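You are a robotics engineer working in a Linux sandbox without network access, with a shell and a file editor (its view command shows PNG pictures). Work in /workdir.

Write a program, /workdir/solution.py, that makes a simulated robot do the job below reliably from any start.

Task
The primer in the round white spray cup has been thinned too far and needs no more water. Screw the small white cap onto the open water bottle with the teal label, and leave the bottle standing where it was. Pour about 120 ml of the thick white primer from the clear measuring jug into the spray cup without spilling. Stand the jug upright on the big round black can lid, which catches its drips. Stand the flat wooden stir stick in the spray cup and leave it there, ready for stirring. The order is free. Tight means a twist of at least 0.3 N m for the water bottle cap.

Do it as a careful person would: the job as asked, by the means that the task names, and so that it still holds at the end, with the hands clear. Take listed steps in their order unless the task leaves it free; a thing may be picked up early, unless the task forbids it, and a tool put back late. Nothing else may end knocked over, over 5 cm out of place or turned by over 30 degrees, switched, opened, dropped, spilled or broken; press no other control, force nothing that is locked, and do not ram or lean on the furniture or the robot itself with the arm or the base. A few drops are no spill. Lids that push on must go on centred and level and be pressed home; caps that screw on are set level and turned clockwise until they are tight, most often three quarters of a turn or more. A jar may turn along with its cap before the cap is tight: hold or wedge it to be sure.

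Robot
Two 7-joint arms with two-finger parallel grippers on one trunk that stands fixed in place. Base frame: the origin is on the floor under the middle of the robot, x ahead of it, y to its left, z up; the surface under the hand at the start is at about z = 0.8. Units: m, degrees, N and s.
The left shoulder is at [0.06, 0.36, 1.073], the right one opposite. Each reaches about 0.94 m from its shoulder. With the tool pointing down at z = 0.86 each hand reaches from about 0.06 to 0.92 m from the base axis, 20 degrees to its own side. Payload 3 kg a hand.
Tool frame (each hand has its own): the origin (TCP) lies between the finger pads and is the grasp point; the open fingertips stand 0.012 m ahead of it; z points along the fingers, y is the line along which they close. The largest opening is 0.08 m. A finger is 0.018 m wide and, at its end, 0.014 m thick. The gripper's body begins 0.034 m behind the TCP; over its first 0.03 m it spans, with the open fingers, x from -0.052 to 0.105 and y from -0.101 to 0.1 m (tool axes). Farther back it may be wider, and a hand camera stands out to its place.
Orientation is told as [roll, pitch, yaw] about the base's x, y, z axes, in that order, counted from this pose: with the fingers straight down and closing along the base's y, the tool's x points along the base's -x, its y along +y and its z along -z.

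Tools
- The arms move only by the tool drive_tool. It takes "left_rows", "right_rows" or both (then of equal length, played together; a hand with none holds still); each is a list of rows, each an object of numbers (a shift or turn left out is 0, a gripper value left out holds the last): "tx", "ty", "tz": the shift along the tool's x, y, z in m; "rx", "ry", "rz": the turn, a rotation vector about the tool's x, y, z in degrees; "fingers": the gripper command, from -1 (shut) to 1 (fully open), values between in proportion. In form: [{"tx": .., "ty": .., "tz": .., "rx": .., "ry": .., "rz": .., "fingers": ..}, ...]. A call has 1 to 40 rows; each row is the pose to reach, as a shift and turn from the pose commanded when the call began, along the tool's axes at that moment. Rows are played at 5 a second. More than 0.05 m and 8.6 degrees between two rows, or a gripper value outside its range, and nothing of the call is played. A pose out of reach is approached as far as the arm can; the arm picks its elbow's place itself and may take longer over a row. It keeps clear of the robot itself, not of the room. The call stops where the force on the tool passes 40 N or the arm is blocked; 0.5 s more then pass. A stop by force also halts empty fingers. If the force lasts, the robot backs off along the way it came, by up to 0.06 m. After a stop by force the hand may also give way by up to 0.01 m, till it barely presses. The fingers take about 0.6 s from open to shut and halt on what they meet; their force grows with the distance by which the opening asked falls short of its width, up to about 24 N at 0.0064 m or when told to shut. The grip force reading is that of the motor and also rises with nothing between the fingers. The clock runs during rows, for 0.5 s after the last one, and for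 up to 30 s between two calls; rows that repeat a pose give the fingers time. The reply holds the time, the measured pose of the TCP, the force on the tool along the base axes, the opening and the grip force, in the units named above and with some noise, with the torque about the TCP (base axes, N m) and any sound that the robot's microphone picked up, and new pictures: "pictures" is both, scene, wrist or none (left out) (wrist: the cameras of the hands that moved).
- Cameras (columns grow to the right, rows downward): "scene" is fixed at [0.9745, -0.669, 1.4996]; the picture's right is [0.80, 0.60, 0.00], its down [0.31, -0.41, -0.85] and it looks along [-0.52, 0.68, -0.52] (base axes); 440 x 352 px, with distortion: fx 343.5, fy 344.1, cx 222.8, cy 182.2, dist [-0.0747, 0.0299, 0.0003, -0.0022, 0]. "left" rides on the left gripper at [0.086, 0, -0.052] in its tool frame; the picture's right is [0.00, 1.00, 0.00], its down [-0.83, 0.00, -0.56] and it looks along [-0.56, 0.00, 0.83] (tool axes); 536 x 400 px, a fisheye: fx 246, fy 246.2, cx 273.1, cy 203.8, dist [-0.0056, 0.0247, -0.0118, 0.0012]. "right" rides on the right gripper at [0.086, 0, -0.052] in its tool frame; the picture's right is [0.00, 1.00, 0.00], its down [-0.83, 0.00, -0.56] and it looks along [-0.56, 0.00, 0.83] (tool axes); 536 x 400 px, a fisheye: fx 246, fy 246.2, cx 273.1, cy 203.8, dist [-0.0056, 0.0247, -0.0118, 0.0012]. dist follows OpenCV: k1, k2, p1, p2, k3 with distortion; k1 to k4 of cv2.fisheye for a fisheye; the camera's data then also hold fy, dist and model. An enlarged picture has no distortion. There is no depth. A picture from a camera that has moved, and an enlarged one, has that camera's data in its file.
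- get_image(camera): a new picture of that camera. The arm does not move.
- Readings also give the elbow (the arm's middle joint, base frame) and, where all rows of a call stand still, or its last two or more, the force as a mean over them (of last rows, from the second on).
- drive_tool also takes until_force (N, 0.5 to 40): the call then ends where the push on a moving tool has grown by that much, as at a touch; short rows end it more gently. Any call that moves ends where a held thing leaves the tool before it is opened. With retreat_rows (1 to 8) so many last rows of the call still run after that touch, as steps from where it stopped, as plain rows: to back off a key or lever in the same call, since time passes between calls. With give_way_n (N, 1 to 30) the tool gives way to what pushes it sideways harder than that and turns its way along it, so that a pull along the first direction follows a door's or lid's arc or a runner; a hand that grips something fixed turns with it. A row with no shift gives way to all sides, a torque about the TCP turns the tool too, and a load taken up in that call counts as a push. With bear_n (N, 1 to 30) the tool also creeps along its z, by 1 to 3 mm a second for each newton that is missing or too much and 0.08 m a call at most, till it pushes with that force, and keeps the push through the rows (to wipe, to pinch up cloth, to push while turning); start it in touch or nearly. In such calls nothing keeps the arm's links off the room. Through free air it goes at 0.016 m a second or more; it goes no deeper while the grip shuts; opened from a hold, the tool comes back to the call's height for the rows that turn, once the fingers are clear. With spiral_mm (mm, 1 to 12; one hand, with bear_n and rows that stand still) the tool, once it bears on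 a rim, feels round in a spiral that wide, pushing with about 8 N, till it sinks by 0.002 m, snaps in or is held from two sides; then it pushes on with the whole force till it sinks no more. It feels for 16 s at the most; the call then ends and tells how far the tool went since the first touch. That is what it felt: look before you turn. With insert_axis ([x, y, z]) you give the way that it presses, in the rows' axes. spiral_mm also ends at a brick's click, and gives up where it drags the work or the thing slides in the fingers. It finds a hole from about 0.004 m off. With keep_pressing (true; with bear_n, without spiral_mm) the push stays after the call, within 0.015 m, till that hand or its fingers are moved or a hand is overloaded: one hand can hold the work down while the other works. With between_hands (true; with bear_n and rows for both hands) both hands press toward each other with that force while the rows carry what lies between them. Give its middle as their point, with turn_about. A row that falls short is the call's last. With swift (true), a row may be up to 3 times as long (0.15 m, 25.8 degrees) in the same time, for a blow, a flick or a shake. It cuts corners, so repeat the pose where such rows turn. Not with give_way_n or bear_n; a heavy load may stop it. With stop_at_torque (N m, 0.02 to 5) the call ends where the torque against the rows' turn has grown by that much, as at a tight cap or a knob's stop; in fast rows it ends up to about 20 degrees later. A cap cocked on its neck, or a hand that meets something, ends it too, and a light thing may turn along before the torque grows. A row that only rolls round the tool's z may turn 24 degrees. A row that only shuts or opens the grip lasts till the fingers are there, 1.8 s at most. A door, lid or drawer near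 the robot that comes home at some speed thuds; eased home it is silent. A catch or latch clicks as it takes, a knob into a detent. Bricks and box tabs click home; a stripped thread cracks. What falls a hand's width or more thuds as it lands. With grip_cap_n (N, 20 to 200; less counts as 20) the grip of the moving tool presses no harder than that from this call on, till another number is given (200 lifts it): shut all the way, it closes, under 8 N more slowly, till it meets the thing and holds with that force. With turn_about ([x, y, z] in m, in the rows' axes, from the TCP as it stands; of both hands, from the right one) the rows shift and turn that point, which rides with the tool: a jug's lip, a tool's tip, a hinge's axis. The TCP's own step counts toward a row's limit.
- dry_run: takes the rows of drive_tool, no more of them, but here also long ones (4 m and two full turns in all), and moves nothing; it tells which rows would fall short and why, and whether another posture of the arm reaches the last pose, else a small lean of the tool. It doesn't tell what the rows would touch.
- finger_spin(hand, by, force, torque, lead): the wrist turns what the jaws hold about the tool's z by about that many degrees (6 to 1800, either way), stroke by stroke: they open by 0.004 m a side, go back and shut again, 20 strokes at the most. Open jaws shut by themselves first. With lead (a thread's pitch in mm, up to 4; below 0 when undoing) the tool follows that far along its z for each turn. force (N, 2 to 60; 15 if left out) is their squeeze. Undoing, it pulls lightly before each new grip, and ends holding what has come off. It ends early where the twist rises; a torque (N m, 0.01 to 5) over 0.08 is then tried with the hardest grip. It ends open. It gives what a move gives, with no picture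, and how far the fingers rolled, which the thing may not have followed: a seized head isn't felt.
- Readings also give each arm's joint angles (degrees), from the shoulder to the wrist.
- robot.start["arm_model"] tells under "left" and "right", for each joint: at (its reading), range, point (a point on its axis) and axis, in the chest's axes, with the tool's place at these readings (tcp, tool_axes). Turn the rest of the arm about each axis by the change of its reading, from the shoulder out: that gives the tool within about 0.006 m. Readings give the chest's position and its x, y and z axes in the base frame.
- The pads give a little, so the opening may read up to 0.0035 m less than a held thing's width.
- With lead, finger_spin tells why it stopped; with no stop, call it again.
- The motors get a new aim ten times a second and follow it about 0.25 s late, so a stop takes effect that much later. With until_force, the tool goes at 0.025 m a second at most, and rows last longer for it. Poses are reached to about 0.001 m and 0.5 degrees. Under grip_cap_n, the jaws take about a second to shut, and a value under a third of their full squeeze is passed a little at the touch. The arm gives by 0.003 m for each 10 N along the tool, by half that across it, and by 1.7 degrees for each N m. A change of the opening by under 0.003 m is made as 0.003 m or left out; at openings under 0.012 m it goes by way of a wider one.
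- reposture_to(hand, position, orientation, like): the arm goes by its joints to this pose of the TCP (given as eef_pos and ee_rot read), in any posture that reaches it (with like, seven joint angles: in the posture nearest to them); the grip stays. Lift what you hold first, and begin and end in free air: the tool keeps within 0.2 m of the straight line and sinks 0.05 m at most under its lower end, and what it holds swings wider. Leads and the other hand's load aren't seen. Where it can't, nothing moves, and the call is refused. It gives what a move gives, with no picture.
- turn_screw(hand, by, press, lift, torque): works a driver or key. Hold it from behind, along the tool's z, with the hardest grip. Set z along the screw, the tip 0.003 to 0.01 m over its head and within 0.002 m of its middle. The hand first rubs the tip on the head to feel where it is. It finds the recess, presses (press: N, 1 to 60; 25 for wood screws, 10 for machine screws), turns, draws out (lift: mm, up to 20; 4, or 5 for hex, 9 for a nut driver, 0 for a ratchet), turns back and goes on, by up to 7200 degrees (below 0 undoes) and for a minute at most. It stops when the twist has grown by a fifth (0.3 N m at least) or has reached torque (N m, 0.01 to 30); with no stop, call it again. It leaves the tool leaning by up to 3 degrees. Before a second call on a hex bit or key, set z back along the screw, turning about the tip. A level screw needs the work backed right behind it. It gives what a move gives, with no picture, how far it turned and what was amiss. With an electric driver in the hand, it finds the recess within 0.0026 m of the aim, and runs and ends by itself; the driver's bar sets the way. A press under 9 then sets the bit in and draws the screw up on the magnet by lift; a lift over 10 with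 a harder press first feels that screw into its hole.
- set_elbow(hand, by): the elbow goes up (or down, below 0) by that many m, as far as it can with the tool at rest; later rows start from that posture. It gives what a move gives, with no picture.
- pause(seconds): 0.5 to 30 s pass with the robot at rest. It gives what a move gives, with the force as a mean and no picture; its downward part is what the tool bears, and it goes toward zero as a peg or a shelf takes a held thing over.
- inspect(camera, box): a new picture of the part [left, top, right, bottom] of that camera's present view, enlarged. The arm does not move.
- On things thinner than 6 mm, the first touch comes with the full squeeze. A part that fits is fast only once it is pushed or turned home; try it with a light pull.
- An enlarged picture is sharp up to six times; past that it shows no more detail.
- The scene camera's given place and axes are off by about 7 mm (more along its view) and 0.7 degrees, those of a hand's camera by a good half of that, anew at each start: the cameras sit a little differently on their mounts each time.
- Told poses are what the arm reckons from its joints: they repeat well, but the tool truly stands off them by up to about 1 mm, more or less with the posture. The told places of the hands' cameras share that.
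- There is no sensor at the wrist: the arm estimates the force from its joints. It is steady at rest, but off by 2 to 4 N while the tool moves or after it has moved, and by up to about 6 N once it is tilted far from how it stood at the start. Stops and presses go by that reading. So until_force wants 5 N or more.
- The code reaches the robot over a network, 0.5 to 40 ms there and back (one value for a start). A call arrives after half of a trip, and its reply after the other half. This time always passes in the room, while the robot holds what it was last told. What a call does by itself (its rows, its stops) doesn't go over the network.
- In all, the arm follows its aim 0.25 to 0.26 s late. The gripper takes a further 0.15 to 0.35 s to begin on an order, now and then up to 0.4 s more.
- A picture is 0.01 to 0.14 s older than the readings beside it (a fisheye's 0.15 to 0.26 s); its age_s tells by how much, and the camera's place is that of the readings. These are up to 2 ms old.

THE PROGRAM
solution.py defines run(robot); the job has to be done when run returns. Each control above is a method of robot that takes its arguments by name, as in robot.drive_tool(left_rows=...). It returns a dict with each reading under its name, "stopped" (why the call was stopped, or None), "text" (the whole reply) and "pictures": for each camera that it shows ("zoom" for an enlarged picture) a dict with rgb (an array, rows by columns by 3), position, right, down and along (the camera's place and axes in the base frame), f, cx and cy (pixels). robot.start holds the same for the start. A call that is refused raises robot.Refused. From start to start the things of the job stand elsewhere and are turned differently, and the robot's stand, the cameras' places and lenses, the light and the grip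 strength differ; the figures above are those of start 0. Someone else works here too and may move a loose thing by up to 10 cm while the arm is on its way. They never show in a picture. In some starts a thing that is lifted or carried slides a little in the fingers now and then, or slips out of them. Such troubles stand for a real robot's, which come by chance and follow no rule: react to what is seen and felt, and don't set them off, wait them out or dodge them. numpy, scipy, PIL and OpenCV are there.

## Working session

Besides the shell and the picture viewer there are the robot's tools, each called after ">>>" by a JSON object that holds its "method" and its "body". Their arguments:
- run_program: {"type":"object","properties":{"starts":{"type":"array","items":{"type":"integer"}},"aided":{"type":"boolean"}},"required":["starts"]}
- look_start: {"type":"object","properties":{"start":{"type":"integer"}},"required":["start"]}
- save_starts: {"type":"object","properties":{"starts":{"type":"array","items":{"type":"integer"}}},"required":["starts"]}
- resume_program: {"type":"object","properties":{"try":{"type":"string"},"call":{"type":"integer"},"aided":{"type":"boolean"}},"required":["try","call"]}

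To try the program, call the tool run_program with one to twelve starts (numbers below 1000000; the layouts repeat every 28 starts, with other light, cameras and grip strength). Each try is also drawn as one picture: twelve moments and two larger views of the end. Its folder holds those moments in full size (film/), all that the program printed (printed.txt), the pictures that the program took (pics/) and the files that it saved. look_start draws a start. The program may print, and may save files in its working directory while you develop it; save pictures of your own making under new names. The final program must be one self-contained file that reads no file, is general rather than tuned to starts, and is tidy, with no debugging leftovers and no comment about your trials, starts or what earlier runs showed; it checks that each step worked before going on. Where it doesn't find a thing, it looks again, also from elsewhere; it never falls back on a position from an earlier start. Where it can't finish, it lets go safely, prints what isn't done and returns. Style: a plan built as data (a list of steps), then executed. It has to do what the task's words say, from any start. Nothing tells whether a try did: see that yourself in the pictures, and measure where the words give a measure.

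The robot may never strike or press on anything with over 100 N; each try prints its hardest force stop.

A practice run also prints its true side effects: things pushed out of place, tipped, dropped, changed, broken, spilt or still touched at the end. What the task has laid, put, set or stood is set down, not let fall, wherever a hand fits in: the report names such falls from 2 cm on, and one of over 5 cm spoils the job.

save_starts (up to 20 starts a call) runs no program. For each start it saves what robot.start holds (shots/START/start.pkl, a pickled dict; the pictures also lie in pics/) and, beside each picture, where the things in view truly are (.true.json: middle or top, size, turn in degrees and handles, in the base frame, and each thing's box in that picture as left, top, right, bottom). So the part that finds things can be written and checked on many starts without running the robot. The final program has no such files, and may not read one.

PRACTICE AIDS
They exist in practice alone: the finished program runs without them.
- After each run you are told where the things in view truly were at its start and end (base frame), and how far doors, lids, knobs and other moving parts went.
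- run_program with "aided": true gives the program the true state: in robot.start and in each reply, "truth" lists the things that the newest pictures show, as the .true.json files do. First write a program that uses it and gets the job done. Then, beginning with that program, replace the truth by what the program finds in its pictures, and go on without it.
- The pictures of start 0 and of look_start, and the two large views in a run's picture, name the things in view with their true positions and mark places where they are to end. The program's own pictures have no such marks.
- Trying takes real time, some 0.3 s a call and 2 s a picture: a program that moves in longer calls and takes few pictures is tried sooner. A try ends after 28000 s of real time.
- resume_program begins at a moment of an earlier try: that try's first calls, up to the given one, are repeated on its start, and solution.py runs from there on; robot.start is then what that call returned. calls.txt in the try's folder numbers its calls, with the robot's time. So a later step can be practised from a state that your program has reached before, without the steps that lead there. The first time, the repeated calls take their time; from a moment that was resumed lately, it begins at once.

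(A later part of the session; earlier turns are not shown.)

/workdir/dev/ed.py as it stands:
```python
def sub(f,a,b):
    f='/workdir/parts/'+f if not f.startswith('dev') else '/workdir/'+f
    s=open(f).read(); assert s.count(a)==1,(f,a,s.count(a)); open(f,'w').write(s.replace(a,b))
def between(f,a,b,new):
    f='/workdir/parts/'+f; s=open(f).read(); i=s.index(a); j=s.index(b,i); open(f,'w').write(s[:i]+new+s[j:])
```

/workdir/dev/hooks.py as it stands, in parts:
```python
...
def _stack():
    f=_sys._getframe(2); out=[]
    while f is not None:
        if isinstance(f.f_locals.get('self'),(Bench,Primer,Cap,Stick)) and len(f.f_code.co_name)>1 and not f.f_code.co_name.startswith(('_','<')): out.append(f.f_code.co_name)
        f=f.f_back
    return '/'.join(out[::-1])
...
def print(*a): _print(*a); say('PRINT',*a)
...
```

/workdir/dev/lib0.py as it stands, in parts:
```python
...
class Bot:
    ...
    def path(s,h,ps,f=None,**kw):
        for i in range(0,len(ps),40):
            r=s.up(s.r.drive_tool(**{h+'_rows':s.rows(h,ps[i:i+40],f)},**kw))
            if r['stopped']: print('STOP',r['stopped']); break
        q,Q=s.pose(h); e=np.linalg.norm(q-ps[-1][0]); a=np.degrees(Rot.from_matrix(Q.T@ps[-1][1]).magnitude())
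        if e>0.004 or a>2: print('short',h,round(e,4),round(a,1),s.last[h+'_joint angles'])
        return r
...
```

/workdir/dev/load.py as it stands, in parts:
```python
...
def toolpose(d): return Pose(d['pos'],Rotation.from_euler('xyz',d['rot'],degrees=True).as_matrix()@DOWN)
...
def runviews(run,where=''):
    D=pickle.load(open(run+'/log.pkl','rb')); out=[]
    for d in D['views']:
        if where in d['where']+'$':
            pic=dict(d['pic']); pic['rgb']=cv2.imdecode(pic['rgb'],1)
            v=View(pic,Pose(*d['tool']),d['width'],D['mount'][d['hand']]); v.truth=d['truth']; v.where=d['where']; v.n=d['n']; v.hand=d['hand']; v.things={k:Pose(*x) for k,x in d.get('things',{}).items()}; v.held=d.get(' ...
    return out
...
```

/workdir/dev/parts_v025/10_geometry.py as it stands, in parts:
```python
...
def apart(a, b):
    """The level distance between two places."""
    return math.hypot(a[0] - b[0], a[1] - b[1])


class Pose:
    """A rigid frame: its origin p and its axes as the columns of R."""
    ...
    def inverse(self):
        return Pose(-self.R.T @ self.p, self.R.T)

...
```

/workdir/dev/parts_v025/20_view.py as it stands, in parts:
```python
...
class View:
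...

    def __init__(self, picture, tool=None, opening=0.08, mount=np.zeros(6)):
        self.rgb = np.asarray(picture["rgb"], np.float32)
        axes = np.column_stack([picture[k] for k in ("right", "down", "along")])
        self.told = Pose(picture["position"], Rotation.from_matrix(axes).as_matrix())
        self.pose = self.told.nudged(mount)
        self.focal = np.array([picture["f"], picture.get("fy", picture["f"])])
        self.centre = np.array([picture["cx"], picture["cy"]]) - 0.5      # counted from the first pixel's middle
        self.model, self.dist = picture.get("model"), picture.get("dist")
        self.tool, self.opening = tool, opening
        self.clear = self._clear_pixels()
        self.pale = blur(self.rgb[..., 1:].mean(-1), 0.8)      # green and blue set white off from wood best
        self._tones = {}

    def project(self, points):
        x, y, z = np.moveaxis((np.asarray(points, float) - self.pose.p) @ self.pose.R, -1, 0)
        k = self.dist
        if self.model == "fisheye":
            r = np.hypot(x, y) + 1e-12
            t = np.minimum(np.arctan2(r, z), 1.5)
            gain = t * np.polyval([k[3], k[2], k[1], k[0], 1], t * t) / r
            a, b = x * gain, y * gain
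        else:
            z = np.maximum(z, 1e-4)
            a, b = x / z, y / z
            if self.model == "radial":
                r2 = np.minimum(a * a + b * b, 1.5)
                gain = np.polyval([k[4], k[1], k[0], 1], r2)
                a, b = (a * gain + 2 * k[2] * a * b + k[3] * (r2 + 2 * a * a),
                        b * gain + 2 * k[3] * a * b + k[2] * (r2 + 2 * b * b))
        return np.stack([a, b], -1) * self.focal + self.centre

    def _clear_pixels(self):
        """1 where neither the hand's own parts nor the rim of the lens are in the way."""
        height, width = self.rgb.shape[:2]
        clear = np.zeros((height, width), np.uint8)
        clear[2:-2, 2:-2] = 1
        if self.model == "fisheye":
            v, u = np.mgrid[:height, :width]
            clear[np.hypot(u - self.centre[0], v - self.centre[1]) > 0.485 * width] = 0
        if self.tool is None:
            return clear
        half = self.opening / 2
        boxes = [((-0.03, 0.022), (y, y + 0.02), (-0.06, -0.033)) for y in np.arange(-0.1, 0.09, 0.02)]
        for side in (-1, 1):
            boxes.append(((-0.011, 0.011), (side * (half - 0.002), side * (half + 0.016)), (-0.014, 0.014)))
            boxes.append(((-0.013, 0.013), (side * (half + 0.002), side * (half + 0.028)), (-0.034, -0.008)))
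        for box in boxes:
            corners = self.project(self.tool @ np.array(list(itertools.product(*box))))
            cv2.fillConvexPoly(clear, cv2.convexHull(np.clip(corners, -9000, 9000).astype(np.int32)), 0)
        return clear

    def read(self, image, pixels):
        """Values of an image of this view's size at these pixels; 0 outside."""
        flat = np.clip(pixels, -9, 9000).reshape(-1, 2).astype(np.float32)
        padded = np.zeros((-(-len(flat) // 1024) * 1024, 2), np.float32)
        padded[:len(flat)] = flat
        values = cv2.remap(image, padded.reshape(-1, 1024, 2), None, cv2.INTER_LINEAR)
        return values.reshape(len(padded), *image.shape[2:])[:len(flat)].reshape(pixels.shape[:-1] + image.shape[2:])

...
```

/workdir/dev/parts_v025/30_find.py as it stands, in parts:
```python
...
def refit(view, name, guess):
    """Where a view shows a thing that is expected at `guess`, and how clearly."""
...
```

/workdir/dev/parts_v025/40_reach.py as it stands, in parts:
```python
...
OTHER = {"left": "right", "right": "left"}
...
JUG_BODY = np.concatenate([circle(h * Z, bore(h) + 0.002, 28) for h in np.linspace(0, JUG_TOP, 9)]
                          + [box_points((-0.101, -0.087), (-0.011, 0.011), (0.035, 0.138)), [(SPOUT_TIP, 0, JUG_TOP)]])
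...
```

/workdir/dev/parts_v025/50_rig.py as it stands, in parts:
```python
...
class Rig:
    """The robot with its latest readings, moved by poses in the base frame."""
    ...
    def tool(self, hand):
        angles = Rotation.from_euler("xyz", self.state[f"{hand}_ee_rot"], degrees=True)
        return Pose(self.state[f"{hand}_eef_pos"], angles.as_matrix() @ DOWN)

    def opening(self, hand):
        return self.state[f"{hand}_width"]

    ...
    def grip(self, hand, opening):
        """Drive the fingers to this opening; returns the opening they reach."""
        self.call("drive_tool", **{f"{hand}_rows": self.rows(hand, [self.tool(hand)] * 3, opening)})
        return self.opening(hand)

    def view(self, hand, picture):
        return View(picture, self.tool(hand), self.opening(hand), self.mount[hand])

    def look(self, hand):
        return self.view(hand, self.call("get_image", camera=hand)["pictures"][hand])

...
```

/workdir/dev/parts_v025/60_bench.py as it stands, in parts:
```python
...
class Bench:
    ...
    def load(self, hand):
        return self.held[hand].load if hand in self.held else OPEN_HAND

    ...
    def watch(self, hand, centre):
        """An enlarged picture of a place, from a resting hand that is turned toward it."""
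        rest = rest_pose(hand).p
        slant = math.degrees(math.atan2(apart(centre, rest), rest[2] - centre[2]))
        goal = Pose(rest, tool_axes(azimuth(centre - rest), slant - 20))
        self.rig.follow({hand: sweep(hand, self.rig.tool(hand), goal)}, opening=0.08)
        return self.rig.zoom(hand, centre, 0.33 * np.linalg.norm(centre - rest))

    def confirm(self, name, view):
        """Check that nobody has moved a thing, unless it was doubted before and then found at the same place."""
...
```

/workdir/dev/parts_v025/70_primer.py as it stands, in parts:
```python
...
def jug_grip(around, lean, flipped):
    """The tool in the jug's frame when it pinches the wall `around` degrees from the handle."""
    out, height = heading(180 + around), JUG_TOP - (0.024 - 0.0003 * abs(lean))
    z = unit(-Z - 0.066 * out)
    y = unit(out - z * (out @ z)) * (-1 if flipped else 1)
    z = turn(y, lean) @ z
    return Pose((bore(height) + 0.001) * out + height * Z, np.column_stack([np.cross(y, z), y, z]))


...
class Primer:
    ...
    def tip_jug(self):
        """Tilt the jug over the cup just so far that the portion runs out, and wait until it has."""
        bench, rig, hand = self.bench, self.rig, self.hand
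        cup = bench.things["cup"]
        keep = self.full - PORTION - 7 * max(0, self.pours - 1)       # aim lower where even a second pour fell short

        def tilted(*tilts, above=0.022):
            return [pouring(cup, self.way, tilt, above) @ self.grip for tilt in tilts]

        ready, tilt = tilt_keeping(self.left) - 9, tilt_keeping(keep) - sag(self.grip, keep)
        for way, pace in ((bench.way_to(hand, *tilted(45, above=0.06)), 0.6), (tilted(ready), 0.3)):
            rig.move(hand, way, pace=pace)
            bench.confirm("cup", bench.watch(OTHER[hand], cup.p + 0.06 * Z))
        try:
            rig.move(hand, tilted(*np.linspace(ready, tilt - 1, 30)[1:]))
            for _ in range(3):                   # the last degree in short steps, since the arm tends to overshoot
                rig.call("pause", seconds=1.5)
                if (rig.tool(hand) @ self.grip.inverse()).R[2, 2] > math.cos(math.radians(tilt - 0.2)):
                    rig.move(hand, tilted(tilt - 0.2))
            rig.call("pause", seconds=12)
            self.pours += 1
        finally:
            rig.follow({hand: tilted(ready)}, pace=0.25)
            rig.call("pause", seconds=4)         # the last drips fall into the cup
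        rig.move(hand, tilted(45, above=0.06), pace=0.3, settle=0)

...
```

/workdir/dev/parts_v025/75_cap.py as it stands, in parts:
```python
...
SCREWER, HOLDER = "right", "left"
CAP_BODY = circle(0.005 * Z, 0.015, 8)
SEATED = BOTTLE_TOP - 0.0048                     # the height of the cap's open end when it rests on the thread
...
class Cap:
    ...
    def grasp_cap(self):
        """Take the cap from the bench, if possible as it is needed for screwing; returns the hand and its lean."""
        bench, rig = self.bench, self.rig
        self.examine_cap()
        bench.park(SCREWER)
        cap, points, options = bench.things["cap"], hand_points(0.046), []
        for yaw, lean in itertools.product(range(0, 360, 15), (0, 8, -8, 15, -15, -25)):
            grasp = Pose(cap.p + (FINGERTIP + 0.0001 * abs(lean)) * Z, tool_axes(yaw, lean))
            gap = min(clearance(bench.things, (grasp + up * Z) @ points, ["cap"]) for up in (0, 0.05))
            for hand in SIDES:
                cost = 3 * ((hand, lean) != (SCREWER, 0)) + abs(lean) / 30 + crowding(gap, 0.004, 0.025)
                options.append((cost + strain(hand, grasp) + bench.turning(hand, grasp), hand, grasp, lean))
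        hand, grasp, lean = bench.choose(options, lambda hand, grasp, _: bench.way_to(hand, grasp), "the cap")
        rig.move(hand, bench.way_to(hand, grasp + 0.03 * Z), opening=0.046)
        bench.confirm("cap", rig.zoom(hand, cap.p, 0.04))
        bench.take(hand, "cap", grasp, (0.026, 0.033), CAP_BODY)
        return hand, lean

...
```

```bash
cd /workdir; sed -n 84,150p runs/025_start132/log.txt | grep -v "survey [lr] \|release" | cut -c1-230; grep -h -B3 "take_cap/grasp_cap/take" runs/0{17,20,25}_*/log.txt | grep "take r.* w 0.02" | awk '{$1="";$2="";print}' | cut -c1-130 | awk 'NR%2==1' | head -50
```

```text
82 206s clear_hands/park r [ 0.3407 -0.5397  1.2423] w 0.0533 F [-0.2, 0.1, -2.2] q [-35 -40   2 130   1  90 -34]  
88 226s survey/park l [0.3402 0.5402 1.2396] w 0.0798 F [-1.4, -3.0, 0.6] q [-26 -40  -5 131  -3  89 -29]  
89 228s survey/park r [ 0.34   -0.5403  1.2403] w 0.08 F [0.9, 1.3, -2.2] q [-21 -40  -8 130  -5  90 -27]  
  ~ evidence cup ok jug ok lid ok bottle ok stick ok cap ok can ok
  = survey cup [0.639 0.092] jug [0.383 0.334] lid [0.379 0.333] bottle [ 0.408 -0.128] stick [0.298 0.195] cap [ 0.31  -0.096] can [1.033 0.189] 
91 235s examine_bottle/examine_neck/hover r [ 0.4724 -0.1281  1.0478] w 0.08 F [0.1, 1.3, -1.6] q [ -4  -2  30 122   9  76  22]  
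  ~ fit_round examine_neck fitted cap 0.11
  ~ fit_neck examine_neck 0.97
  = examine_neck bottle [ 0.408 -0.128] 
  = examine_bottle 
94 237s take_cap/grasp_cap/examine_cap/hover r [ 0.3755 -0.0965  1.0439] w 0.08 F [0.5, 0.1, -1.3] q [  1 -16  33 135  18  75  24]  
  ~ fit_round examine_cap cap 0.92
  = examine_cap cap [ 0.31  -0.097] 
96 240s take_cap/grasp_cap/park r [ 0.3402 -0.5394  1.2404] w 0.08 F [1.4, 0.3, -2.6] q [-17 -41 -10 130  -7  90 -25]  
  ~ plan cap right lean 0
98 246s take_cap/grasp_cap r [ 0.311  -0.0983  0.8417] w 0.0461 F [-0.4, 0.7, -1.6] q [-14  -1  61 163   2  18  30]  
  ~ refit confirm cap 0.86 0.6
100 248s take_cap/grasp_cap/take r [ 0.3102 -0.0974  0.8167] w 0.0461 F [-0.2, 0.9, -0.5] q [-11   9  50 161 -30  15  53]  
101 249s take_cap/grasp_cap/take r [ 0.3099 -0.0974  0.8125] w 0.0461 F [1.2, 1.3, -1.6] q [-10  10  48 161 -32  14  54] STOP stopped in row 5 (right hand): the force on the tool passed its limit at 40 N (the readings are from aft
102 251s take_cap/grasp_cap/take r [ 0.31   -0.0975  0.8125] w 0.0293 F [1.3, 1.2, -1.6] q [-10  10  48 161 -32  14  54]  
103 252s take_cap/grasp_cap/take r [ 0.3099 -0.0972  0.8424] w 0.0293 F [-0.6, 0.0, -1.7] q [-24  -2  72 163   6  18  27]  
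104 257s hold_bottle/park r [ 0.4405 -0.5407  1.2397] w 0.0293 F [1.1, 0.8, -2.0] q [-22 -25  -2 119  -1  86 -25]  
106 264s hold_bottle l [ 0.4237 -0.0651  0.9051] w 0.0798 F [-2.1, -2.4, 1.9] q [  58   24  -26  132  105   78 -151]  
108 268s hold_bottle/examine_neck/hover r [ 0.4728 -0.1445  1.05  ] w 0.0293 F [0.6, 0.3, -1.2] q [ -8  -5  30 125  14  74  31]  
  ~ fit_round examine_neck fitted cap 0.32
  ~ fit_neck examine_neck 0.99
  = examine_neck bottle [ 0.408 -0.128] 
110 271s hold_bottle l [ 0.4101 -0.1229  0.9049] w 0.0798 F [-1.3, -0.6, 3.9] q [  60   26  -22  127  110   73 -149]  
111 273s hold_bottle l [ 0.4097 -0.1229  0.9051] w 0.0576 F [-1.9, -0.5, 4.1] q [  60   26  -22  128  110   73 -150]  
113 274s hold_bottle/examine_neck/hover r [ 0.4723 -0.1448  1.0491] w 0.0293 F [1.2, 1.4, -1.9] q [ -8  -5  30 125  14  75  32]  
  ~ fit_round examine_neck fitted cap 0.24
  ~ fit_neck examine_neck 0.98
  = examine_neck bottle [ 0.408 -0.128] 
  ~ fit_held_cap held_cap [ 0.5  0.4 12.4] 0.76 proud 42.5
116 283s seat_cap r [ 0.4088 -0.1274  1.0267] w 0.0293 F [1.2, 1.0, -1.6] q [  8 -21  25 146  10  54 -53]  
117 287s seat_cap/lower r [ 0.4087 -0.1275  1.0061] w 0.0293 F [0.2, 0.5, -1.0] q [  8 -19  25 147  10  50 -53] STOP stopped in row 17 (right hand): the force on the tool changed by as much as was asked; the commanded pose now  
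118 304s seat_cap r [ 0.4093 -0.1273  1.0054] w 0.0293 F [-0.6, 0.5, 5.9] q [  9 -19  24 148  10  50 -53]  
  ~ fit_held_cap held_cap [-0.3  0.  12.1] 0.94 proud -0.9
120 306s seat_cap r [ 0.4093 -0.1273  1.0054] w 0.0422 F [0.6, 0.0, -3.1] q [  9 -19  24 148  10  50 -53]  
121 308s tighten l [ 0.4103 -0.1233  0.9044] w 0.0538 F [-0.7, -1.0, 1.8] q [  60   26  -22  127  110   73 -149]  
122 309s tighten r [ 0.408  -0.1291  1.0039] w 0.0422 F [0.9, 0.2, -2.2] q [  9 -18  24 148  10  50 -52]  
123 345s tighten r [ 0.4086 -0.1265  1.0022] w 0.0456 F [0.7, -0.9, -1.3] q [ 16 -17  18 147   6  51 -79] STOP the twist at the wrist rose to the torque asked for 
    {'stopped': 'the twist at the wrist rose to the torque asked for', 'clock': 345.0, 'stops so far': '2, the hardest at 40 N', 'fingers rolled': 245.0, 'strokes': 5} 16.4
124 347s tighten r [ 0.4082 -0.1272  1.0926] w 0.0456 F [-1.3, -0.1, -2.9] q [ 16 -24  16 139   7  65 -80]  
125 351s tighten/park r [ 0.3403 -0.5409  1.2399] w 0.0456 F [0.9, 0.5, -1.4] q [-26 -40  -5 130  -2  89 -30]  
131 363s examine_bottle/park l [0.3407 0.5396 1.2412] w 0.0786 F [-0.3, -1.8, 0.0] q [-24 -40  -6 130  -4  90 -28]  
133 366s examine_bottle/examine_neck/hover r [ 0.475  -0.1287  1.0462] w 0.0456 F [-0.9, 0.9, -1.5] q [-11  -2  37 122   9  76  22]  
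  ~ fit_round examine_neck fitted cap 0.89
  = examine_neck bottle [ 0.41  -0.127] 
  = examine_bottle 
135 369s examine_stick/park r [ 0.3397 -0.5393  1.2411] w 0.0456 F [1.5, 0.4, -3.2] q [-26 -40  -4 130  -3  90 -30]  
137 373s examine_stick/hover l [0.3104 0.0467 1.0538] w 0.0786 F [-2.6, -0.7, 1.0] q [-10 -18  49 132  29  86  26]  
  ~ fit_stick examine_stick 0.94
  take_cap/grasp_cap/take r [ 0.3699 -0.3006 0.8127] w 0.0294 F [0.8, -1.1, -0.1] q [-45 2 53 170 -9 9 16]
  take_cap/grasp_cap/take r [ 0.571 -0.2501 0.8128] w 0.0294 F [0.4, 0.3, -0.2] q [ -8 24 18 132 -17 26 54]
  take_cap/grasp_cap/take r [ 0.4716 -0.2504 0.813 ] w 0.0296 F [0.7, 0.4, 0.9] q [ 22 12 -6 151 5 16 -34]
  take_cap/grasp_cap/take r [ 0.5202 -0.1992 0.8134] w 0.0292 F [0.7, 0.3, 1.3] q [ -1 20 18 139 -16 23 16]
  take_cap/grasp_cap/take r [ 0.5149 -0.2018 0.8428] w 0.0292 F [0.5, -1.5, -1.4] q [-18 17 35 140 -20 27 19]
  take_cap/grasp_cap/take r [ 0.4689 -0.1996 0.8428] w 0.0294 F [1.9, 0.8, 0.6] q [ -3 9 23 149 -10 23 -1]
  take_cap/grasp_cap/take r [ 0.4198 -0.1497 0.8425] w 0.0296 F [0.1, 1.1, -1.3] q [-24 10 50 153 -20 22 45]
  take_cap/grasp_cap/take r [ 0.3695 -0.2502 0.8432] w 0.0295 F [0.6, -0.3, 0.3] q [-36 -10 63 168 26 19 46]
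  take_cap/grasp_cap/take r [ 0.4192 -0.1999 0.8428] w 0.0293 F [0.9, 0.8, 0.5] q [ -1 3 24 158 -4 19 -18]
  take_cap/grasp_cap/take r [ 0.3698 -0.3505 0.8425] w 0.0291 F [-0.7, 0.1, -0.5] q [-19 -8 25 172 12 16 -51]
  take_cap/grasp_cap/take r [ 0.5205 -0.1498 0.8427] w 0.0293 F [0.6, 1.3, 0.9] q [-17 22 39 135 -27 30 89]
  take_cap/grasp_cap/take r [ 0.3693 -0.2009 0.8431] w 0.0295 F [1.2, -0.5, 0.5] q [-83 8 104 165 -24 19 89]
  take_cap/grasp_cap/take r [ 0.4688 -0.2492 0.8422] w 0.0293 F [0.9, 2.3, -0.8] q [-20 8 33 152 -13 22 69]
  take_cap/grasp_cap/take r [ 0.5119 -0.0939 0.8435] w 0.0296 F [0.5, -1.6, -2.6] q [ -5 23 34 132 -24 31 48]
  take_cap/grasp_cap/take r [ 0.4699 -0.249 0.8431] w 0.0291 F [0.1, 0.5, 0.1] q [ 18 7 -3 152 1 21 -30]
  take_cap/grasp_cap/take r [ 0.3703 -0.2491 0.8439] w 0.0292 F [-1.1, 0.5, -1.0] q [-19 -6 42 166 32 23 53]
  take_cap/grasp_cap/take r [ 0.4113 -0.4045 0.8428] w 0.0296 F [-0.3, 0.9, -1.2] q [-24 -2 18 164 2 18 -9]
  take_cap/grasp_cap/take r [ 0.5196 -0.1996 0.8428] w 0.0291 F [-0.2, -0.1, -2.1] q [ -4 15 22 140 -13 27 13]
  take_cap/grasp_cap/take r [ 0.3693 -0.2492 0.8426] w 0.0293 F [0.5, -0.1, -0.2] q [-102 10 113 168 -30 19 86]
  take_cap/grasp_cap/take r [ 0.3676 -0.3496 0.8445] w 0.0292 F [1.0, -0.4, -0.1] q [-23 -2 19 159 24 44 20]
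  take_cap/grasp_cap/take r [ 0.4082 -0.4196 0.843 ] w 0.0294 F [-1.9, -0.4, -0.3] q [-49 -2 41 164 4 18 62]
  take_cap/grasp_cap/take r [ 0.471 -0.2003 0.8428] w 0.0296 F [-0.5, 1.5, -1.6] q [ -4 10 24 148 -10 23 -2]
  take_cap/grasp_cap/take r [ 0.3361 -0.3832 0.8425] w 0.0298 F [2.0, 2.4, -1.3] q [-67 -52 88 171 80 53 -55]
  take_cap/grasp_cap/take r [ 0.4203 -0.1496 0.8429] w 0.0296 F [-0.8, 0.7, -0.1] q [-21 9 48 152 -19 22 44]
  take_cap/grasp_cap/take r [ 0.4145 -0.2942 0.8431] w 0.0296 F [-1.9, 0.5, 0.2] q [-24 -1 36 163 2 17 9]
  take_cap/grasp_cap/take r [ 0.4231 -0.2948 0.8423] w 0.0292 F [-1.9, -0.6, 1.7] q [-12 0 22 162 0 18 10]
  take_cap/grasp_cap/take r [ 0.4226 -0.2948 0.8433] w 0.0292 F [0.2, -0.3, 0.4] q [-12 0 22 162 1 19 10]
  take_cap/grasp_cap/take r [ 0.3692 -0.2488 0.8416] w 0.0295 F [0.5, -1.4, -0.6] q [-37 -9 65 168 27 18 46]
  take_cap/grasp_cap/take r [ 0.4197 -0.2014 0.8427] w 0.0294 F [2.3, -1.1, -0.4] q [ -6 4 29 158 -5 20 -18]
  take_cap/grasp_cap/take r [ 0.37 -0.3491 0.8426] w 0.0293 F [1.6, -0.2, 0.3] q [-37 -10 46 171 25 17 45]
  take_cap/grasp_cap/take r [ 0.5199 -0.1488 0.8424] w 0.0293 F [0.0, -2.5, -1.5] q [ 8 17 16 136 -10 28 -13]
  take_cap/grasp_cap/take r [ 0.37 -0.1994 0.8422] w 0.0293 F [0.3, 0.8, -1.7] q [-38 -6 70 165 17 18 60]
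  take_cap/grasp_cap/take r [ 0.4698 -0.2497 0.8429] w 0.0296 F [-0.4, -1.2, 0.5] q [-21 8 34 152 -13 22 69]
  take_cap/grasp_cap/take r [ 0.5013 -0.0841 0.8426] w 0.0297 F [-1.6, -0.2, 0.0] q [ -4 22 34 132 -23 31 48]
  take_cap/grasp_cap/take r [ 0.4704 -0.3505 0.8425] w 0.0293 F [1.0, -0.9, -0.1] q [ 11 5 -9 154 2 20 -90]
  take_cap/grasp_cap/take r [0.4346 0.0402 0.8424] w 0.0296 F [1.0, 1.0, 0.4] q [ 6 28 39 126 -31 35 68]
  take_cap/grasp_cap/take r [ 0.3691 -0.3 0.8431] w 0.0295 F [-1.1, -1.6, -0.4] q [-27 -9 44 171 22 17 -4]
  take_cap/grasp_cap/take r [ 0.4708 -0.2995 0.8443] w 0.029 F [1.1, 1.2, 2.1] q [-49 10 53 153 -61 21 106]
  take_cap/grasp_cap/take r [ 0.4707 -0.1813 0.8426] w 0.0295 F [1.1, 0.9, 0.7] q [-16 12 37 147 -18 24 36]
  take_cap/grasp_cap/take r [ 0.3712 -0.2017 0.8292] w 0.0291 F [0.7, 0.9, -2.9] q [-96 -13 111 164 -72 -12 75] STOP stopped in ro
  take_cap/grasp_cap/take r [ 0.3099 -0.0972 0.8424] w 0.0293 F [-0.6, 0.0, -1.7] q [-24 -2 72 163 6 18 27]
  take_cap/grasp_cap/take r [ 0.5694 -0.2502 0.8427] w 0.0292 F [0.2, -0.2, -1.0] q [-14 20 24 133 -16 30 53]
  take_cap/grasp_cap/take r [ 0.5196 -0.1992 0.8427] w 0.0293 F [-0.6, -0.1, 0.1] q [ -2 15 20 140 -12 26 -17]
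  take_cap/grasp_cap/take r [ 0.4685 -0.15 0.8421] w 0.0292 F [-0.4, -0.8, -1.8] q [ 3 12 22 145 -12 24 -9]
```

```bash
cd /workdir; cat dev/ed.py; sed -n 60,131p parts/20_view.py; cat parts/45_liquid.py
```

```text
def sub(f,a,b):
    f='/workdir/parts/'+f if not f.startswith('dev') else '/workdir/'+f
    s=open(f).read(); assert s.count(a)==1,(f,a,s.count(a)); open(f,'w').write(s.replace(a,b))
def between(f,a,b,new):
    f='/workdir/parts/'+f; s=open(f).read(); i=s.index(a); j=s.index(b,i); open(f,'w').write(s[:i]+new+s[j:])
        flat = np.clip(pixels, -9, 9000).reshape(-1, 2).astype(np.float32)
        padded = np.zeros((-(-len(flat) // 1024) * 1024, 2), np.float32)
        padded[:len(flat)] = flat
        values = cv2.remap(image, padded.reshape(-1, 1024, 2), None, cv2.INTER_LINEAR)
        return values.reshape(len(padded), *image.shape[2:])[:len(flat)].reshape(pixels.shape[:-1] + image.shape[2:])

    def tones(self, reach):
        """Log colours, smoothed for comparing pixels that lie `reach` to each side of an edge."""
        if reach not in self._tones:
            self._tones[reach] = np.log(blur(self.rgb, 0.4 * reach) + 15)
        return self._tones[reach]

    def sample(self, points):
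        """The colours at these points of the room, and whether the view shows them."""
        pixels = self.project(points)
        return self.read(self.rgb, pixels), self.read(self.clear, pixels) > 0


def grid(x_range, y_range, step, z=BENCH):
    x, y = np.meshgrid(np.arange(*x_range, step), np.arange(*y_range, step), indexing="ij")
    return np.stack([x, y, np.full_like(x, z)], -1)


def around(place, reach):
    """The ranges of x and y within this reach of a place."""
    return [(middle - reach, middle + reach) for middle in place[:2]]


def blur(image, sigma):
    return cv2.GaussianBlur(np.asarray(image, np.float32), (0, 0), sigma)


def woodiness(rgb):
    return (rgb[..., 0] - rgb[..., 2]) / (rgb[..., 0] + 10)


def calibrate(views):
    """The correction of one camera's mount that makes the bench's grain agree in all its views."""
    step = 0.002
    points = grid((0.2, 0.9), (-0.75, 0.75), step)
    mount = np.zeros(6)
    prior = np.diag(1 / np.array([0.005] * 3 + [0.01] * 3) ** 2)
    for sigma in (3.0, 3.0, 2.0, 2.0, 1.2, 1.2, 1.0, 1.0):
        layers = []
        for view in views:
            view.pose = view.told.nudged(mount)
            rgb, seen = view.sample(points)
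            ray = points - view.pose.p
            wood = seen & (woodiness(cv2.blur(rgb, (3, 3))) > 0.15) & (unit(ray)[..., 2] < -0.55)
            grey = np.log(rgb[..., 1] + rgb[..., 2] + 20)
            fine, broad = (blur(grey * wood, s) / (blur(wood, s) + 1e-6) for s in (sigma, 3 * sigma + 1))
            grain = fine - broad
            grain /= np.sqrt(blur(grain * grain * wood, 10) / (blur(wood, 10) + 1e-6)) + 0.005
            gx, gy = np.gradient(grain, step)
            pull = np.stack([gx, gy, -(gx * ray[..., 0] + gy * ray[..., 1]) / ray[..., 2]], -1)
            slope = -np.concatenate([pull @ view.pose.R, np.cross(ray, pull) @ view.pose.R], -1)
            layers.append((grain, slope, blur(wood, 2 + sigma) > 0.97))
        normal, push, agreement = prior.copy(), -prior @ mount, []
        for (grain_a, slope_a, ok_a), (grain_b, slope_b, ok_b) in itertools.combinations(layers, 2):
            both = ok_a & ok_b
            error, slope = (grain_a - grain_b)[both], (slope_a - slope_b)[both]
            local = blur((grain_a - grain_b) ** 2 * both, 6)[both]
            weight = 0.05 / (0.1 + local + error ** 2)
            normal += (slope.T * weight) @ slope
            push -= slope.T @ (weight * error)
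            agreement.append(error)
        mount = mount + np.linalg.solve(normal, push)
    for view in views:
        view.pose = view.told.nudged(mount)
    errors = np.abs(np.concatenate(agreement))
    return mount, len(errors) > 3000 and np.median(errors) < 0.5



# ----------------------------------------------------------------------------- primer in the jug

JUG_FLOOR = 0.003
LIP = 0.0578            # how far from the jug's axis the primer runs over


def millilitres(level):
    """What the upright jug holds up to this height."""
    low, high = bore(JUG_FLOOR), bore(level)
    return 1e6 * math.pi * (level - JUG_FLOOR) * (low * low + low * high + high * high) / 3


def kept_at(tilt):
    """What stays in the jug (ml) when it is tilted this far toward its spout."""
    heights = np.linspace(JUG_FLOOR, JUG_TOP, 300)
    radius = bore(heights)
    shore = np.clip((LIP - (JUG_TOP - heights) / math.tan(math.radians(tilt))) / radius, -1, 1)
    wet = radius ** 2 * (np.arccos(shore) - shore * np.sqrt(1 - shore ** 2))
    return 1e6 * wet.mean() * (JUG_TOP - JUG_FLOOR)


def tilt_keeping(volume):
    tilts = np.arange(88.0, 20.0, -0.5)
    return float(np.interp(volume, [kept_at(tilt) for tilt in tilts], tilts))
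```

```bash
cd /workdir; python - <<'E'
import sys; sys.path.insert(0,'dev')
from ed import *
sub('70_primer.py','JUG_TOP - (0.024 - 0.0003 * abs(lean))','JUG_TOP - (0.028 - 0.00035 * abs(lean))')
# hide
sub('20_view.py','''        for box in boxes:
            corners = self.project(self.tool @ np.array(list(itertools.product(*box))))
            cv2.fillConvexPoly(clear, cv2.convexHull(np.clip(corners, -9000, 9000).astype(np.int32)), 0)
        return clear
''','''        for box in boxes:
            self.hide(self.tool @ np.array(list(itertools.product(*box))))

    def hide(self, points):
        """Leave out the part of the picture that a body with these points covers."""
        corners = np.clip(self.project(points), -9000, 9000).astype(np.int32)
        cv2.fillConvexPoly(self.clear, cv2.convexHull(corners), 0)
''')
sub('20_view.py','''    def _clear_pixels(self):
        """1 where neither the hand's own parts nor the rim of the lens are in the way."""
        height, width = self.rgb.shape[:2]
        clear = np.zeros((height, width), np.uint8)
        clear[2:-2, 2:-2] = 1
        if self.model == "fisheye":
            v, u = np.mgrid[:height, :width]
            clear[np.hypot(u - self.centre[0], v - self.centre[1]) > 0.485 * width] = 0
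        if self.tool is None:
            return clear
        half''','''    def _within_lens(self):
        height, width = self.rgb.shape[:2]
        clear = np.zeros((height, width), np.uint8)
        clear[2:-2, 2:-2] = 1
        if self.model == "fisheye":
            v, u = np.mgrid[:height, :width]
            clear[np.hypot(u - self.centre[0], v - self.centre[1]) > 0.485 * width] = 0
        return clear

    def _hide_hand(self):
        half''')
sub('20_view.py','''        self.clear = self._clear_pixels()
''','''        self.clear = self._within_lens()                       # 1 where nothing is in the way
        self._hide_hand()
''')
sub('20_view.py','def __init__(self, picture, tool=None,','def __init__(self, picture, tool,')
sub('70_primer.py','''            bench.confirm("cup", bench.watch(OTHER[hand], cup.p + 0.06 * Z))
''','''            view = bench.watch(OTHER[hand], cup.p + 0.06 * Z)
            view.hide(rig.tool(hand) @ self.grip.inverse() @ JUG_BODY)
            bench.confirm("cup", view)
''')
sub('75_cap.py','''CAP_BODY =''','''CAP_GRIP = 0.0135                                # from the TCP to the held cap's outer end
CAP_BODY =''')
import re
f='/workdir/parts/75_cap.py'; s=open(f).read(); print(s.count('FINGERTIP')); open(f,'w').write(s.replace('FINGERTIP','CAP_GRIP'))
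E
grep -n "radial\|View(" parts/*.py | head; cat > dev/x_jug.py <<'E'

_mp=make_plan
def make_plan(bench): return _mp(bench)[:2]
_call2=Rig.call
def _spy(self,name,**a):
    r=_call2(self,name,**a)
    b=_OBJ.get('bench')
    for h,x in list(getattr(b,'held',{}).items()):
        if x.name=='jug' and name=='drive_tool' and h+'_rows' in a and 'release' not in _stack() and self.opening(h)>0.002:
            self.look(h)
    return r
Rig.call=_spy
E
dev/build.sh dev/hooks.py dev/x_jug.py; python - <<'E'
exec(open('/workdir/dev/load.py').read())
import re
# cup check with the jug hidden, on the last batches
def rd(r,h): return toolpose(dict(pos=r[h+'_eef_pos'],rot=r[h+'_ee_rot']))
for run in sorted(glob.glob('runs/02[05]_*')):
    D=pickle.load(open(run+'/log.pkl','rb')); L=D['log']; out=[]
    for v in runviews(run,'tip_jug/watch'):
        h=OTHER[v.hand]
        pre=[d for d in D['views'] if d['n']<v.n and 'jug' in d['things']][-1]
        J=rd([c for c in L[:v.n] if 'left_eef_pos' in c['read']][-1]['read'],h)@Pose(*v.held[h][1:]).inverse()@Pose(*pre['things']['jug'])
        a=refit(v,'cup',v.things['cup']); v.hide(J@JUG_BODY); b=refit(v,'cup',v.things['cup'])
        out.append('%.2f/%.0f>%.2f/%.0f'%(a[1],1000*apart(a[0].p,v.things['cup'].p),b[1],1000*apart(b[0].p,v.things['cup'].p)))
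    print(run[5:],*out)
E
```

```text
4
parts/20_view.py:32:            if self.model == "radial":
parts/50_rig.py:11:        self.lens = {hand: View(robot.start["pictures"][hand], self.tool(hand)) for hand in SIDES}
parts/50_rig.py:86:        return View(picture, self.tool(hand), self.opening(hand), self.mount[hand])
020_start112 0.94/9>0.94/9 0.91/10>0.97/11
020_start113 0.49/12>0.58/12 0.57/12>0.72/12
020_start114 0.68/7>0.68/6 0.72/9>0.72/10 0.62/7>0.67/8 0.73/10>0.70/10
020_start115 0.66/3>0.66/3 0.69/4>0.64/5
020_start116 0.72/5>0.72/5 0.74/7>0.77/7
020_start117 0.90/9>0.90/9 0.70/9>0.72/9
020_start118 0.57/10>0.74/10 0.58/6>0.62/10 0.62/8>0.73/9 0.63/9>0.71/10
020_start119 0.82/5>0.90/6 0.76/6>0.84/7
020_start120 0.63/8>0.71/8 0.62/7>0.61/8
020_start121 0.91/8>0.93/8 0.82/9>0.99/9
020_start122 0.68/5>0.75/5 0.73/6>0.76/7 0.72/7>0.79/8 0.72/8>0.77/8
020_start123 0.51/11>0.53/13 0.60/5>0.62/14
025_start124 0.81/11>0.81/11 0.79/11>0.78/12
025_start125 0.63/19>0.64/19 0.69/20>0.66/20
025_start126 0.64/13>0.67/12 0.68/13>0.68/12 0.62/12>0.62/12 0.74/12>0.77/12
025_start127 0.42/8>0.57/8 0.68/5>0.68/5 0.74/2>0.66/5
025_start128 0.59/3>0.62/3 0.66/8>0.66/9
025_start129 0.87/5>0.84/6 0.72/9>0.91/9
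025_start130 0.72/11>0.72/11 0.72/13>0.77/13
025_start131 0.68/10>0.79/10 0.75/12>0.83/12
025_start132 0.78/11>0.87/11 0.76/12>0.90/12
025_start133 0.56/6>0.68/6 0.61/7>0.72/7 0.68/5>0.68/5 0.67/6>0.72/7
025_start134 0.72/10>0.75/9 0.68/11>0.82/11
025_start135 0.90/10>0.90/9 0.85/9>0.80/9
```

```bash
cd /workdir; python - <<'E'
import sys; sys.path.insert(0,'dev')
from ed import *
between('20_view.py','        k = self.dist\n','        return np.stack([a, b]','''        if self.model == "fisheye":
            r = np.hypot(x, y) + 1e-12
            t = np.minimum(np.arctan2(r, z), 1.5)
            gain = t * np.polyval([*self.dist[3::-1], 1], t * t) / r
        else:
            gain = 1 / np.maximum(z, 1e-4)
''')
sub('20_view.py','return np.stack([a, b], -1) * self.focal','return np.stack([x * gain, y * gain], -1) * self.focal')
E
sed -n 1,62p parts/20_view.py; python - <<'E'
import pickle
s=pickle.load(open('/workdir/shots/120/start.pkl','rb')); p=s['pictures']['left']; print(p['dist'],p['model'])
D=pickle.load(open('/workdir/runs/025_start124/log.pkl','rb'))
print({(v['pic'].get('model'),str(v['pic'].get('dist'))) for v in D['views']})
E
dev/build.sh dev/hooks.py dev/x_jug.py
```

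```text
# ----------------------------------------------------------------------------- pictures

class View:
    """A picture with its camera; `mount` corrects the told place of a hand's camera."""

    def __init__(self, picture, tool, opening=0.08, mount=np.zeros(6)):
        self.rgb = np.asarray(picture["rgb"], np.float32)
        axes = np.column_stack([picture[k] for k in ("right", "down", "along")])
        self.told = Pose(picture["position"], Rotation.from_matrix(axes).as_matrix())
        self.pose = self.told.nudged(mount)
        self.focal = np.array([picture["f"], picture.get("fy", picture["f"])])
        self.centre = np.array([picture["cx"], picture["cy"]]) - 0.5      # counted from the first pixel's middle
        self.model, self.dist = picture.get("model"), picture.get("dist")
        self.tool, self.opening = tool, opening
        self.clear = self._within_lens()                       # 1 where nothing is in the way
        self._hide_hand()
        self.pale = blur(self.rgb[..., 1:].mean(-1), 0.8)      # green and blue set white off from wood best
        self._tones = {}

    def project(self, points):
        x, y, z = np.moveaxis((np.asarray(points, float) - self.pose.p) @ self.pose.R, -1, 0)
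        if self.model == "fisheye":
            r = np.hypot(x, y) + 1e-12
            t = np.minimum(np.arctan2(r, z), 1.5)
            gain = t * np.polyval([*self.dist[3::-1], 1], t * t) / r
        else:
            gain = 1 / np.maximum(z, 1e-4)
        return np.stack([x * gain, y * gain], -1) * self.focal + self.centre

    def _within_lens(self):
        height, width = self.rgb.shape[:2]
        clear = np.zeros((height, width), np.uint8)
        clear[2:-2, 2:-2] = 1
        if self.model == "fisheye":
            v, u = np.mgrid[:height, :width]
            clear[np.hypot(u - self.centre[0], v - self.centre[1]) > 0.485 * width] = 0
        return clear

    def _hide_hand(self):
        half = self.opening / 2
        boxes = [((-0.03, 0.022), (y, y + 0.02), (-0.06, -0.033)) for y in np.arange(-0.1, 0.09, 0.02)]
        for side in (-1, 1):
            boxes.append(((-0.011, 0.011), (side * (half - 0.002), side * (half + 0.016)), (-0.014, 0.014)))
            boxes.append(((-0.013, 0.013), (side * (half + 0.002), side * (half + 0.028)), (-0.034, -0.008)))
        for box in boxes:
            self.hide(self.tool @ np.array(list(itertools.product(*box))))

    def hide(self, points):
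        """Leave out the part of the picture that a body with these points covers."""
        corners = np.clip(self.project(points), -9000, 9000).astype(np.int32)
        cv2.fillConvexPoly(self.clear, cv2.convexHull(corners), 0)

    def read(self, image, pixels):
        """Values of an image of this view's size at these pixels; 0 outside."""
        flat = np.clip(pixels, -9, 9000).reshape(-1, 2).astype(np.float32)
        padded = np.zeros((-(-len(flat) // 1024) * 1024, 2), np.float32)
        padded[:len(flat)] = flat
        values = cv2.remap(image, padded.reshape(-1, 1024, 2), None, cv2.INTER_LINEAR)
        return values.reshape(len(padded), *image.shape[2:])[:len(flat)].reshape(pixels.shape[:-1] + image.shape[2:])

    def tones(self, reach):
[-0.0056  0.0247 -0.0118  0.0012] fisheye
{('fisheye', '[-0.0056  0.0247 -0.0118  0.0012]'), (None, 'None')}
```

>>> {"method": "run_program", "body": {"starts": [127,133,114,118,120,122], "aided": true}}

```text
start 127: the program ran to its end; ended at 147 s after 69 calls; force stops 0; side effects: none; picture: runs/026_start127/film.png
truly, at the start (base frame, m): water bottle middle [0.367, -0.234, 0.899], turned 145.0 degrees; measuring jug middle [0.47, -0.003, 0.872], turned -106.0 degrees; spray cup middle [0.752, -0.111, 0.86], turned 142.0 degrees; primer can lid middle [0.48, 0.33, 0.804], turned -90.0 degrees; stir stick middle [0.37, 0.0, 0.802], turned -90.0 degrees; water bottle cap middle [0.47, -0.2, 0.805], turned -90.0 degrees
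truly, at the end (base frame, m): water bottle middle [0.367, -0.234, 0.899], turned 145.0 degrees; measuring jug middle [0.476, 0.319, 0.881], turned -89.0 degrees; spray cup middle [0.753, -0.109, 0.86], turned 143.0 degrees; primer can lid middle [0.48, 0.33, 0.804], turned -90.0 degrees; stir stick middle [0.37, 0.0, 0.802], turned -90.0 degrees
truly, parts that move: primer can bail turns from 127 (shut) to 0 (open) degrees: 127 at the start, 127 to 127 on the way, 127 at the end
the jug holds 404 ml
the jug holds 278 ml
the jug holds 280 ml
done: pour about 120 ml of primer into the spray cup
done: stand the jug on the can lid
calls 69 clock 146.8 real 623

start 133: the program ran to its end; ended at 233 s after 116 calls; force stops 0; side effects: none; picture: runs/026_start133/film.png
truly, at the start (base frame, m): water bottle middle [0.619, -0.373, 0.899], turned 57.0 degrees; measuring jug middle [0.574, 0.032, 0.872], turned -92.0 degrees; spray cup middle [0.859, 0.008, 0.86], turned -149.0 degrees; primer can lid middle [0.58, 0.28, 0.804], turned -90.0 degrees; stir stick middle [0.447, -0.19, 0.802], turned 86.0 degrees; water bottle cap middle [0.57, -0.25, 0.805], turned -90.0 degrees
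truly, at the end (base frame, m): water bottle middle [0.619, -0.373, 0.899], turned 57.0 degrees; measuring jug middle [0.583, 0.266, 0.881], turned -77.0 degrees; spray cup middle [0.859, 0.008, 0.86], turned -149.0 degrees; primer can lid middle [0.58, 0.28, 0.804], turned -90.0 degrees; stir stick middle [0.447, -0.19, 0.802], turned 86.0 degrees
the jug holds 369 ml
the jug holds 265 ml
the jug holds 247 ml
the jug holds 247 ml
done: pour about 120 ml of primer into the spray cup
done: stand the jug on the can lid
calls 116 clock 232.8 real 1047

start 114: the program ran to its end; ended at 153 s after 68 calls; force stops 0; side effects: none; picture: runs/026_start114/film.png
truly, at the start (base frame, m): water bottle middle [0.395, -0.177, 0.899], turned 12.0 degrees; measuring jug middle [0.39, 0.029, 0.872], turned -86.0 degrees; spray cup middle [0.858, -0.129, 0.86], turned -121.0 degrees; primer can lid middle [0.38, 0.28, 0.804], turned -90.0 degrees; stir stick middle [0.27, -0.05, 0.802], turned -90.0 degrees; water bottle cap middle [0.37, -0.25, 0.805], turned -90.0 degrees
truly, at the end (base frame, m): water bottle middle [0.395, -0.177, 0.899], turned 12.0 degrees; measuring jug middle [0.392, 0.269, 0.881], turned -38.0 degrees; spray cup middle [0.858, -0.129, 0.86], turned -121.0 degrees; primer can lid middle [0.38, 0.28, 0.804], turned -90.0 degrees; stir stick middle [0.27, -0.05, 0.802], turned -90.0 degrees; gun battery middle [0.606, 0.764, 1.031], turned -6.0 degrees
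truly, parts that move: gun battery latch turns from 0 (shut) to 45 (open) degrees: -0 at the start, -0 to -0 on the way, -0 at the end
the jug holds 338 ml
the jug holds 224 ml
the jug holds 223 ml
done: pour about 120 ml of primer into the spray cup
done: stand the jug on the can lid
calls 68 clock 153.2 real 668

start 118: the program ran to its end; ended at 251 s after 118 calls; force stops 0; side effects: none; picture: runs/026_start118/film.png
truly, at the start (base frame, m): water bottle middle [0.513, -0.069, 0.899], turned 124.0 degrees; measuring jug middle [0.51, 0.115, 0.872], turned -90.0 degrees; spray cup middle [0.738, -0.056, 0.86], turned 80.0 degrees; primer can lid middle [0.48, 0.33, 0.804], turned -90.0 degrees; stir stick middle [0.356, 0.082, 0.802], turned -110.0 degrees; water bottle cap middle [0.47, -0.2, 0.805], turned -90.0 degrees
truly, at the end (base frame, m): water bottle middle [0.513, -0.069, 0.899], turned 124.0 degrees; measuring jug middle [0.479, 0.317, 0.881], turned -92.0 degrees; spray cup middle [0.738, -0.056, 0.86], turned 80.0 degrees; primer can lid middle [0.48, 0.329, 0.804], turned -90.0 degrees; stir stick middle [0.356, 0.082, 0.802], turned -110.0 degrees
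the jug holds 363 ml
the jug holds 255 ml
the jug holds 235 ml
the jug holds 238 ml
done: pour about 120 ml of primer into the spray cup
done: stand the jug on the can lid
calls 118 clock 251.4 real 1063

start 120: the program ran to its end; ended at 202 s after 95 calls; force stops 0; side effects: none; picture: runs/026_start120/film.png
truly, at the start (base frame, m): water bottle middle [0.403, 0.022, 0.899], turned -32.0 degrees; measuring jug middle [0.338, 0.196, 0.872], turned -11.0 degrees; spray cup middle [0.623, -0.135, 0.86], turned -152.0 degrees; primer can lid middle [0.43, 0.38, 0.804], turned -90.0 degrees; stir stick middle [0.278, -0.052, 0.802], turned 84.0 degrees; water bottle cap middle [0.42, -0.15, 0.805], turned -90.0 degrees
truly, at the end (base frame, m): water bottle middle [0.403, 0.022, 0.899], turned -32.0 degrees; measuring jug middle [0.446, 0.383, 0.881], turned -22.0 degrees; spray cup middle [0.622, -0.135, 0.86], turned -154.0 degrees; primer can lid middle [0.43, 0.38, 0.804], turned -90.0 degrees; stir stick middle [0.278, -0.052, 0.802], turned 84.0 degrees
truly, parts that move: primer can bail turns from 127 (shut) to 0 (open) degrees: 127 at the start, 127 to 127 on the way, 127 at the end
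the jug holds 407 ml
pour about 120 ml of primer into the spray cup: the left hand ended 0.493 m and 45 degrees off its goal: stopped in row 3 (left hand): the held thing left the tool; the commanded pose is now the measured one
the jug holds 412 ml
the jug holds 275 ml
the jug holds 273 ml
done: pour about 120 ml of primer into the spray cup
done: stand the jug on the can lid
calls 95 clock 201.6 real 941

start 122: the program ran to its end; ended at 136 s after 65 calls; force stops 0; side effects: none; picture: runs/026_start122/film.png
truly, at the start (base frame, m): water bottle middle [0.442, -0.102, 0.899], turned 21.0 degrees; measuring jug middle [0.413, 0.066, 0.872], turned -91.0 degrees; spray cup middle [0.657, 0.197, 0.86], turned 23.0 degrees; primer can lid middle [0.43, 0.33, 0.804], turned -90.0 degrees; stir stick middle [0.32, 0.0, 0.802], turned -90.0 degrees; water bottle cap middle [0.42, -0.2, 0.805], turned -90.0 degrees
truly, at the end (base frame, m): water bottle middle [0.442, -0.102, 0.899], turned 21.0 degrees; measuring jug middle [0.437, 0.317, 0.881], turned -57.0 degrees; spray cup middle [0.657, 0.197, 0.86], turned 23.0 degrees; primer can lid middle [0.43, 0.33, 0.804], turned -90.0 degrees; stir stick middle [0.32, 0.0, 0.802], turned -90.0 degrees
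truly, parts that move: primer can bail turns from 127 (shut) to 0 (open) degrees: 127 at the start, 127 to 127 on the way, 127 at the end
the jug holds 376 ml
the jug holds 257 ml
the jug holds 259 ml
done: pour about 120 ml of primer into the spray cup
done: stand the jug on the can lid
calls 65 clock 136.1 real 647
```

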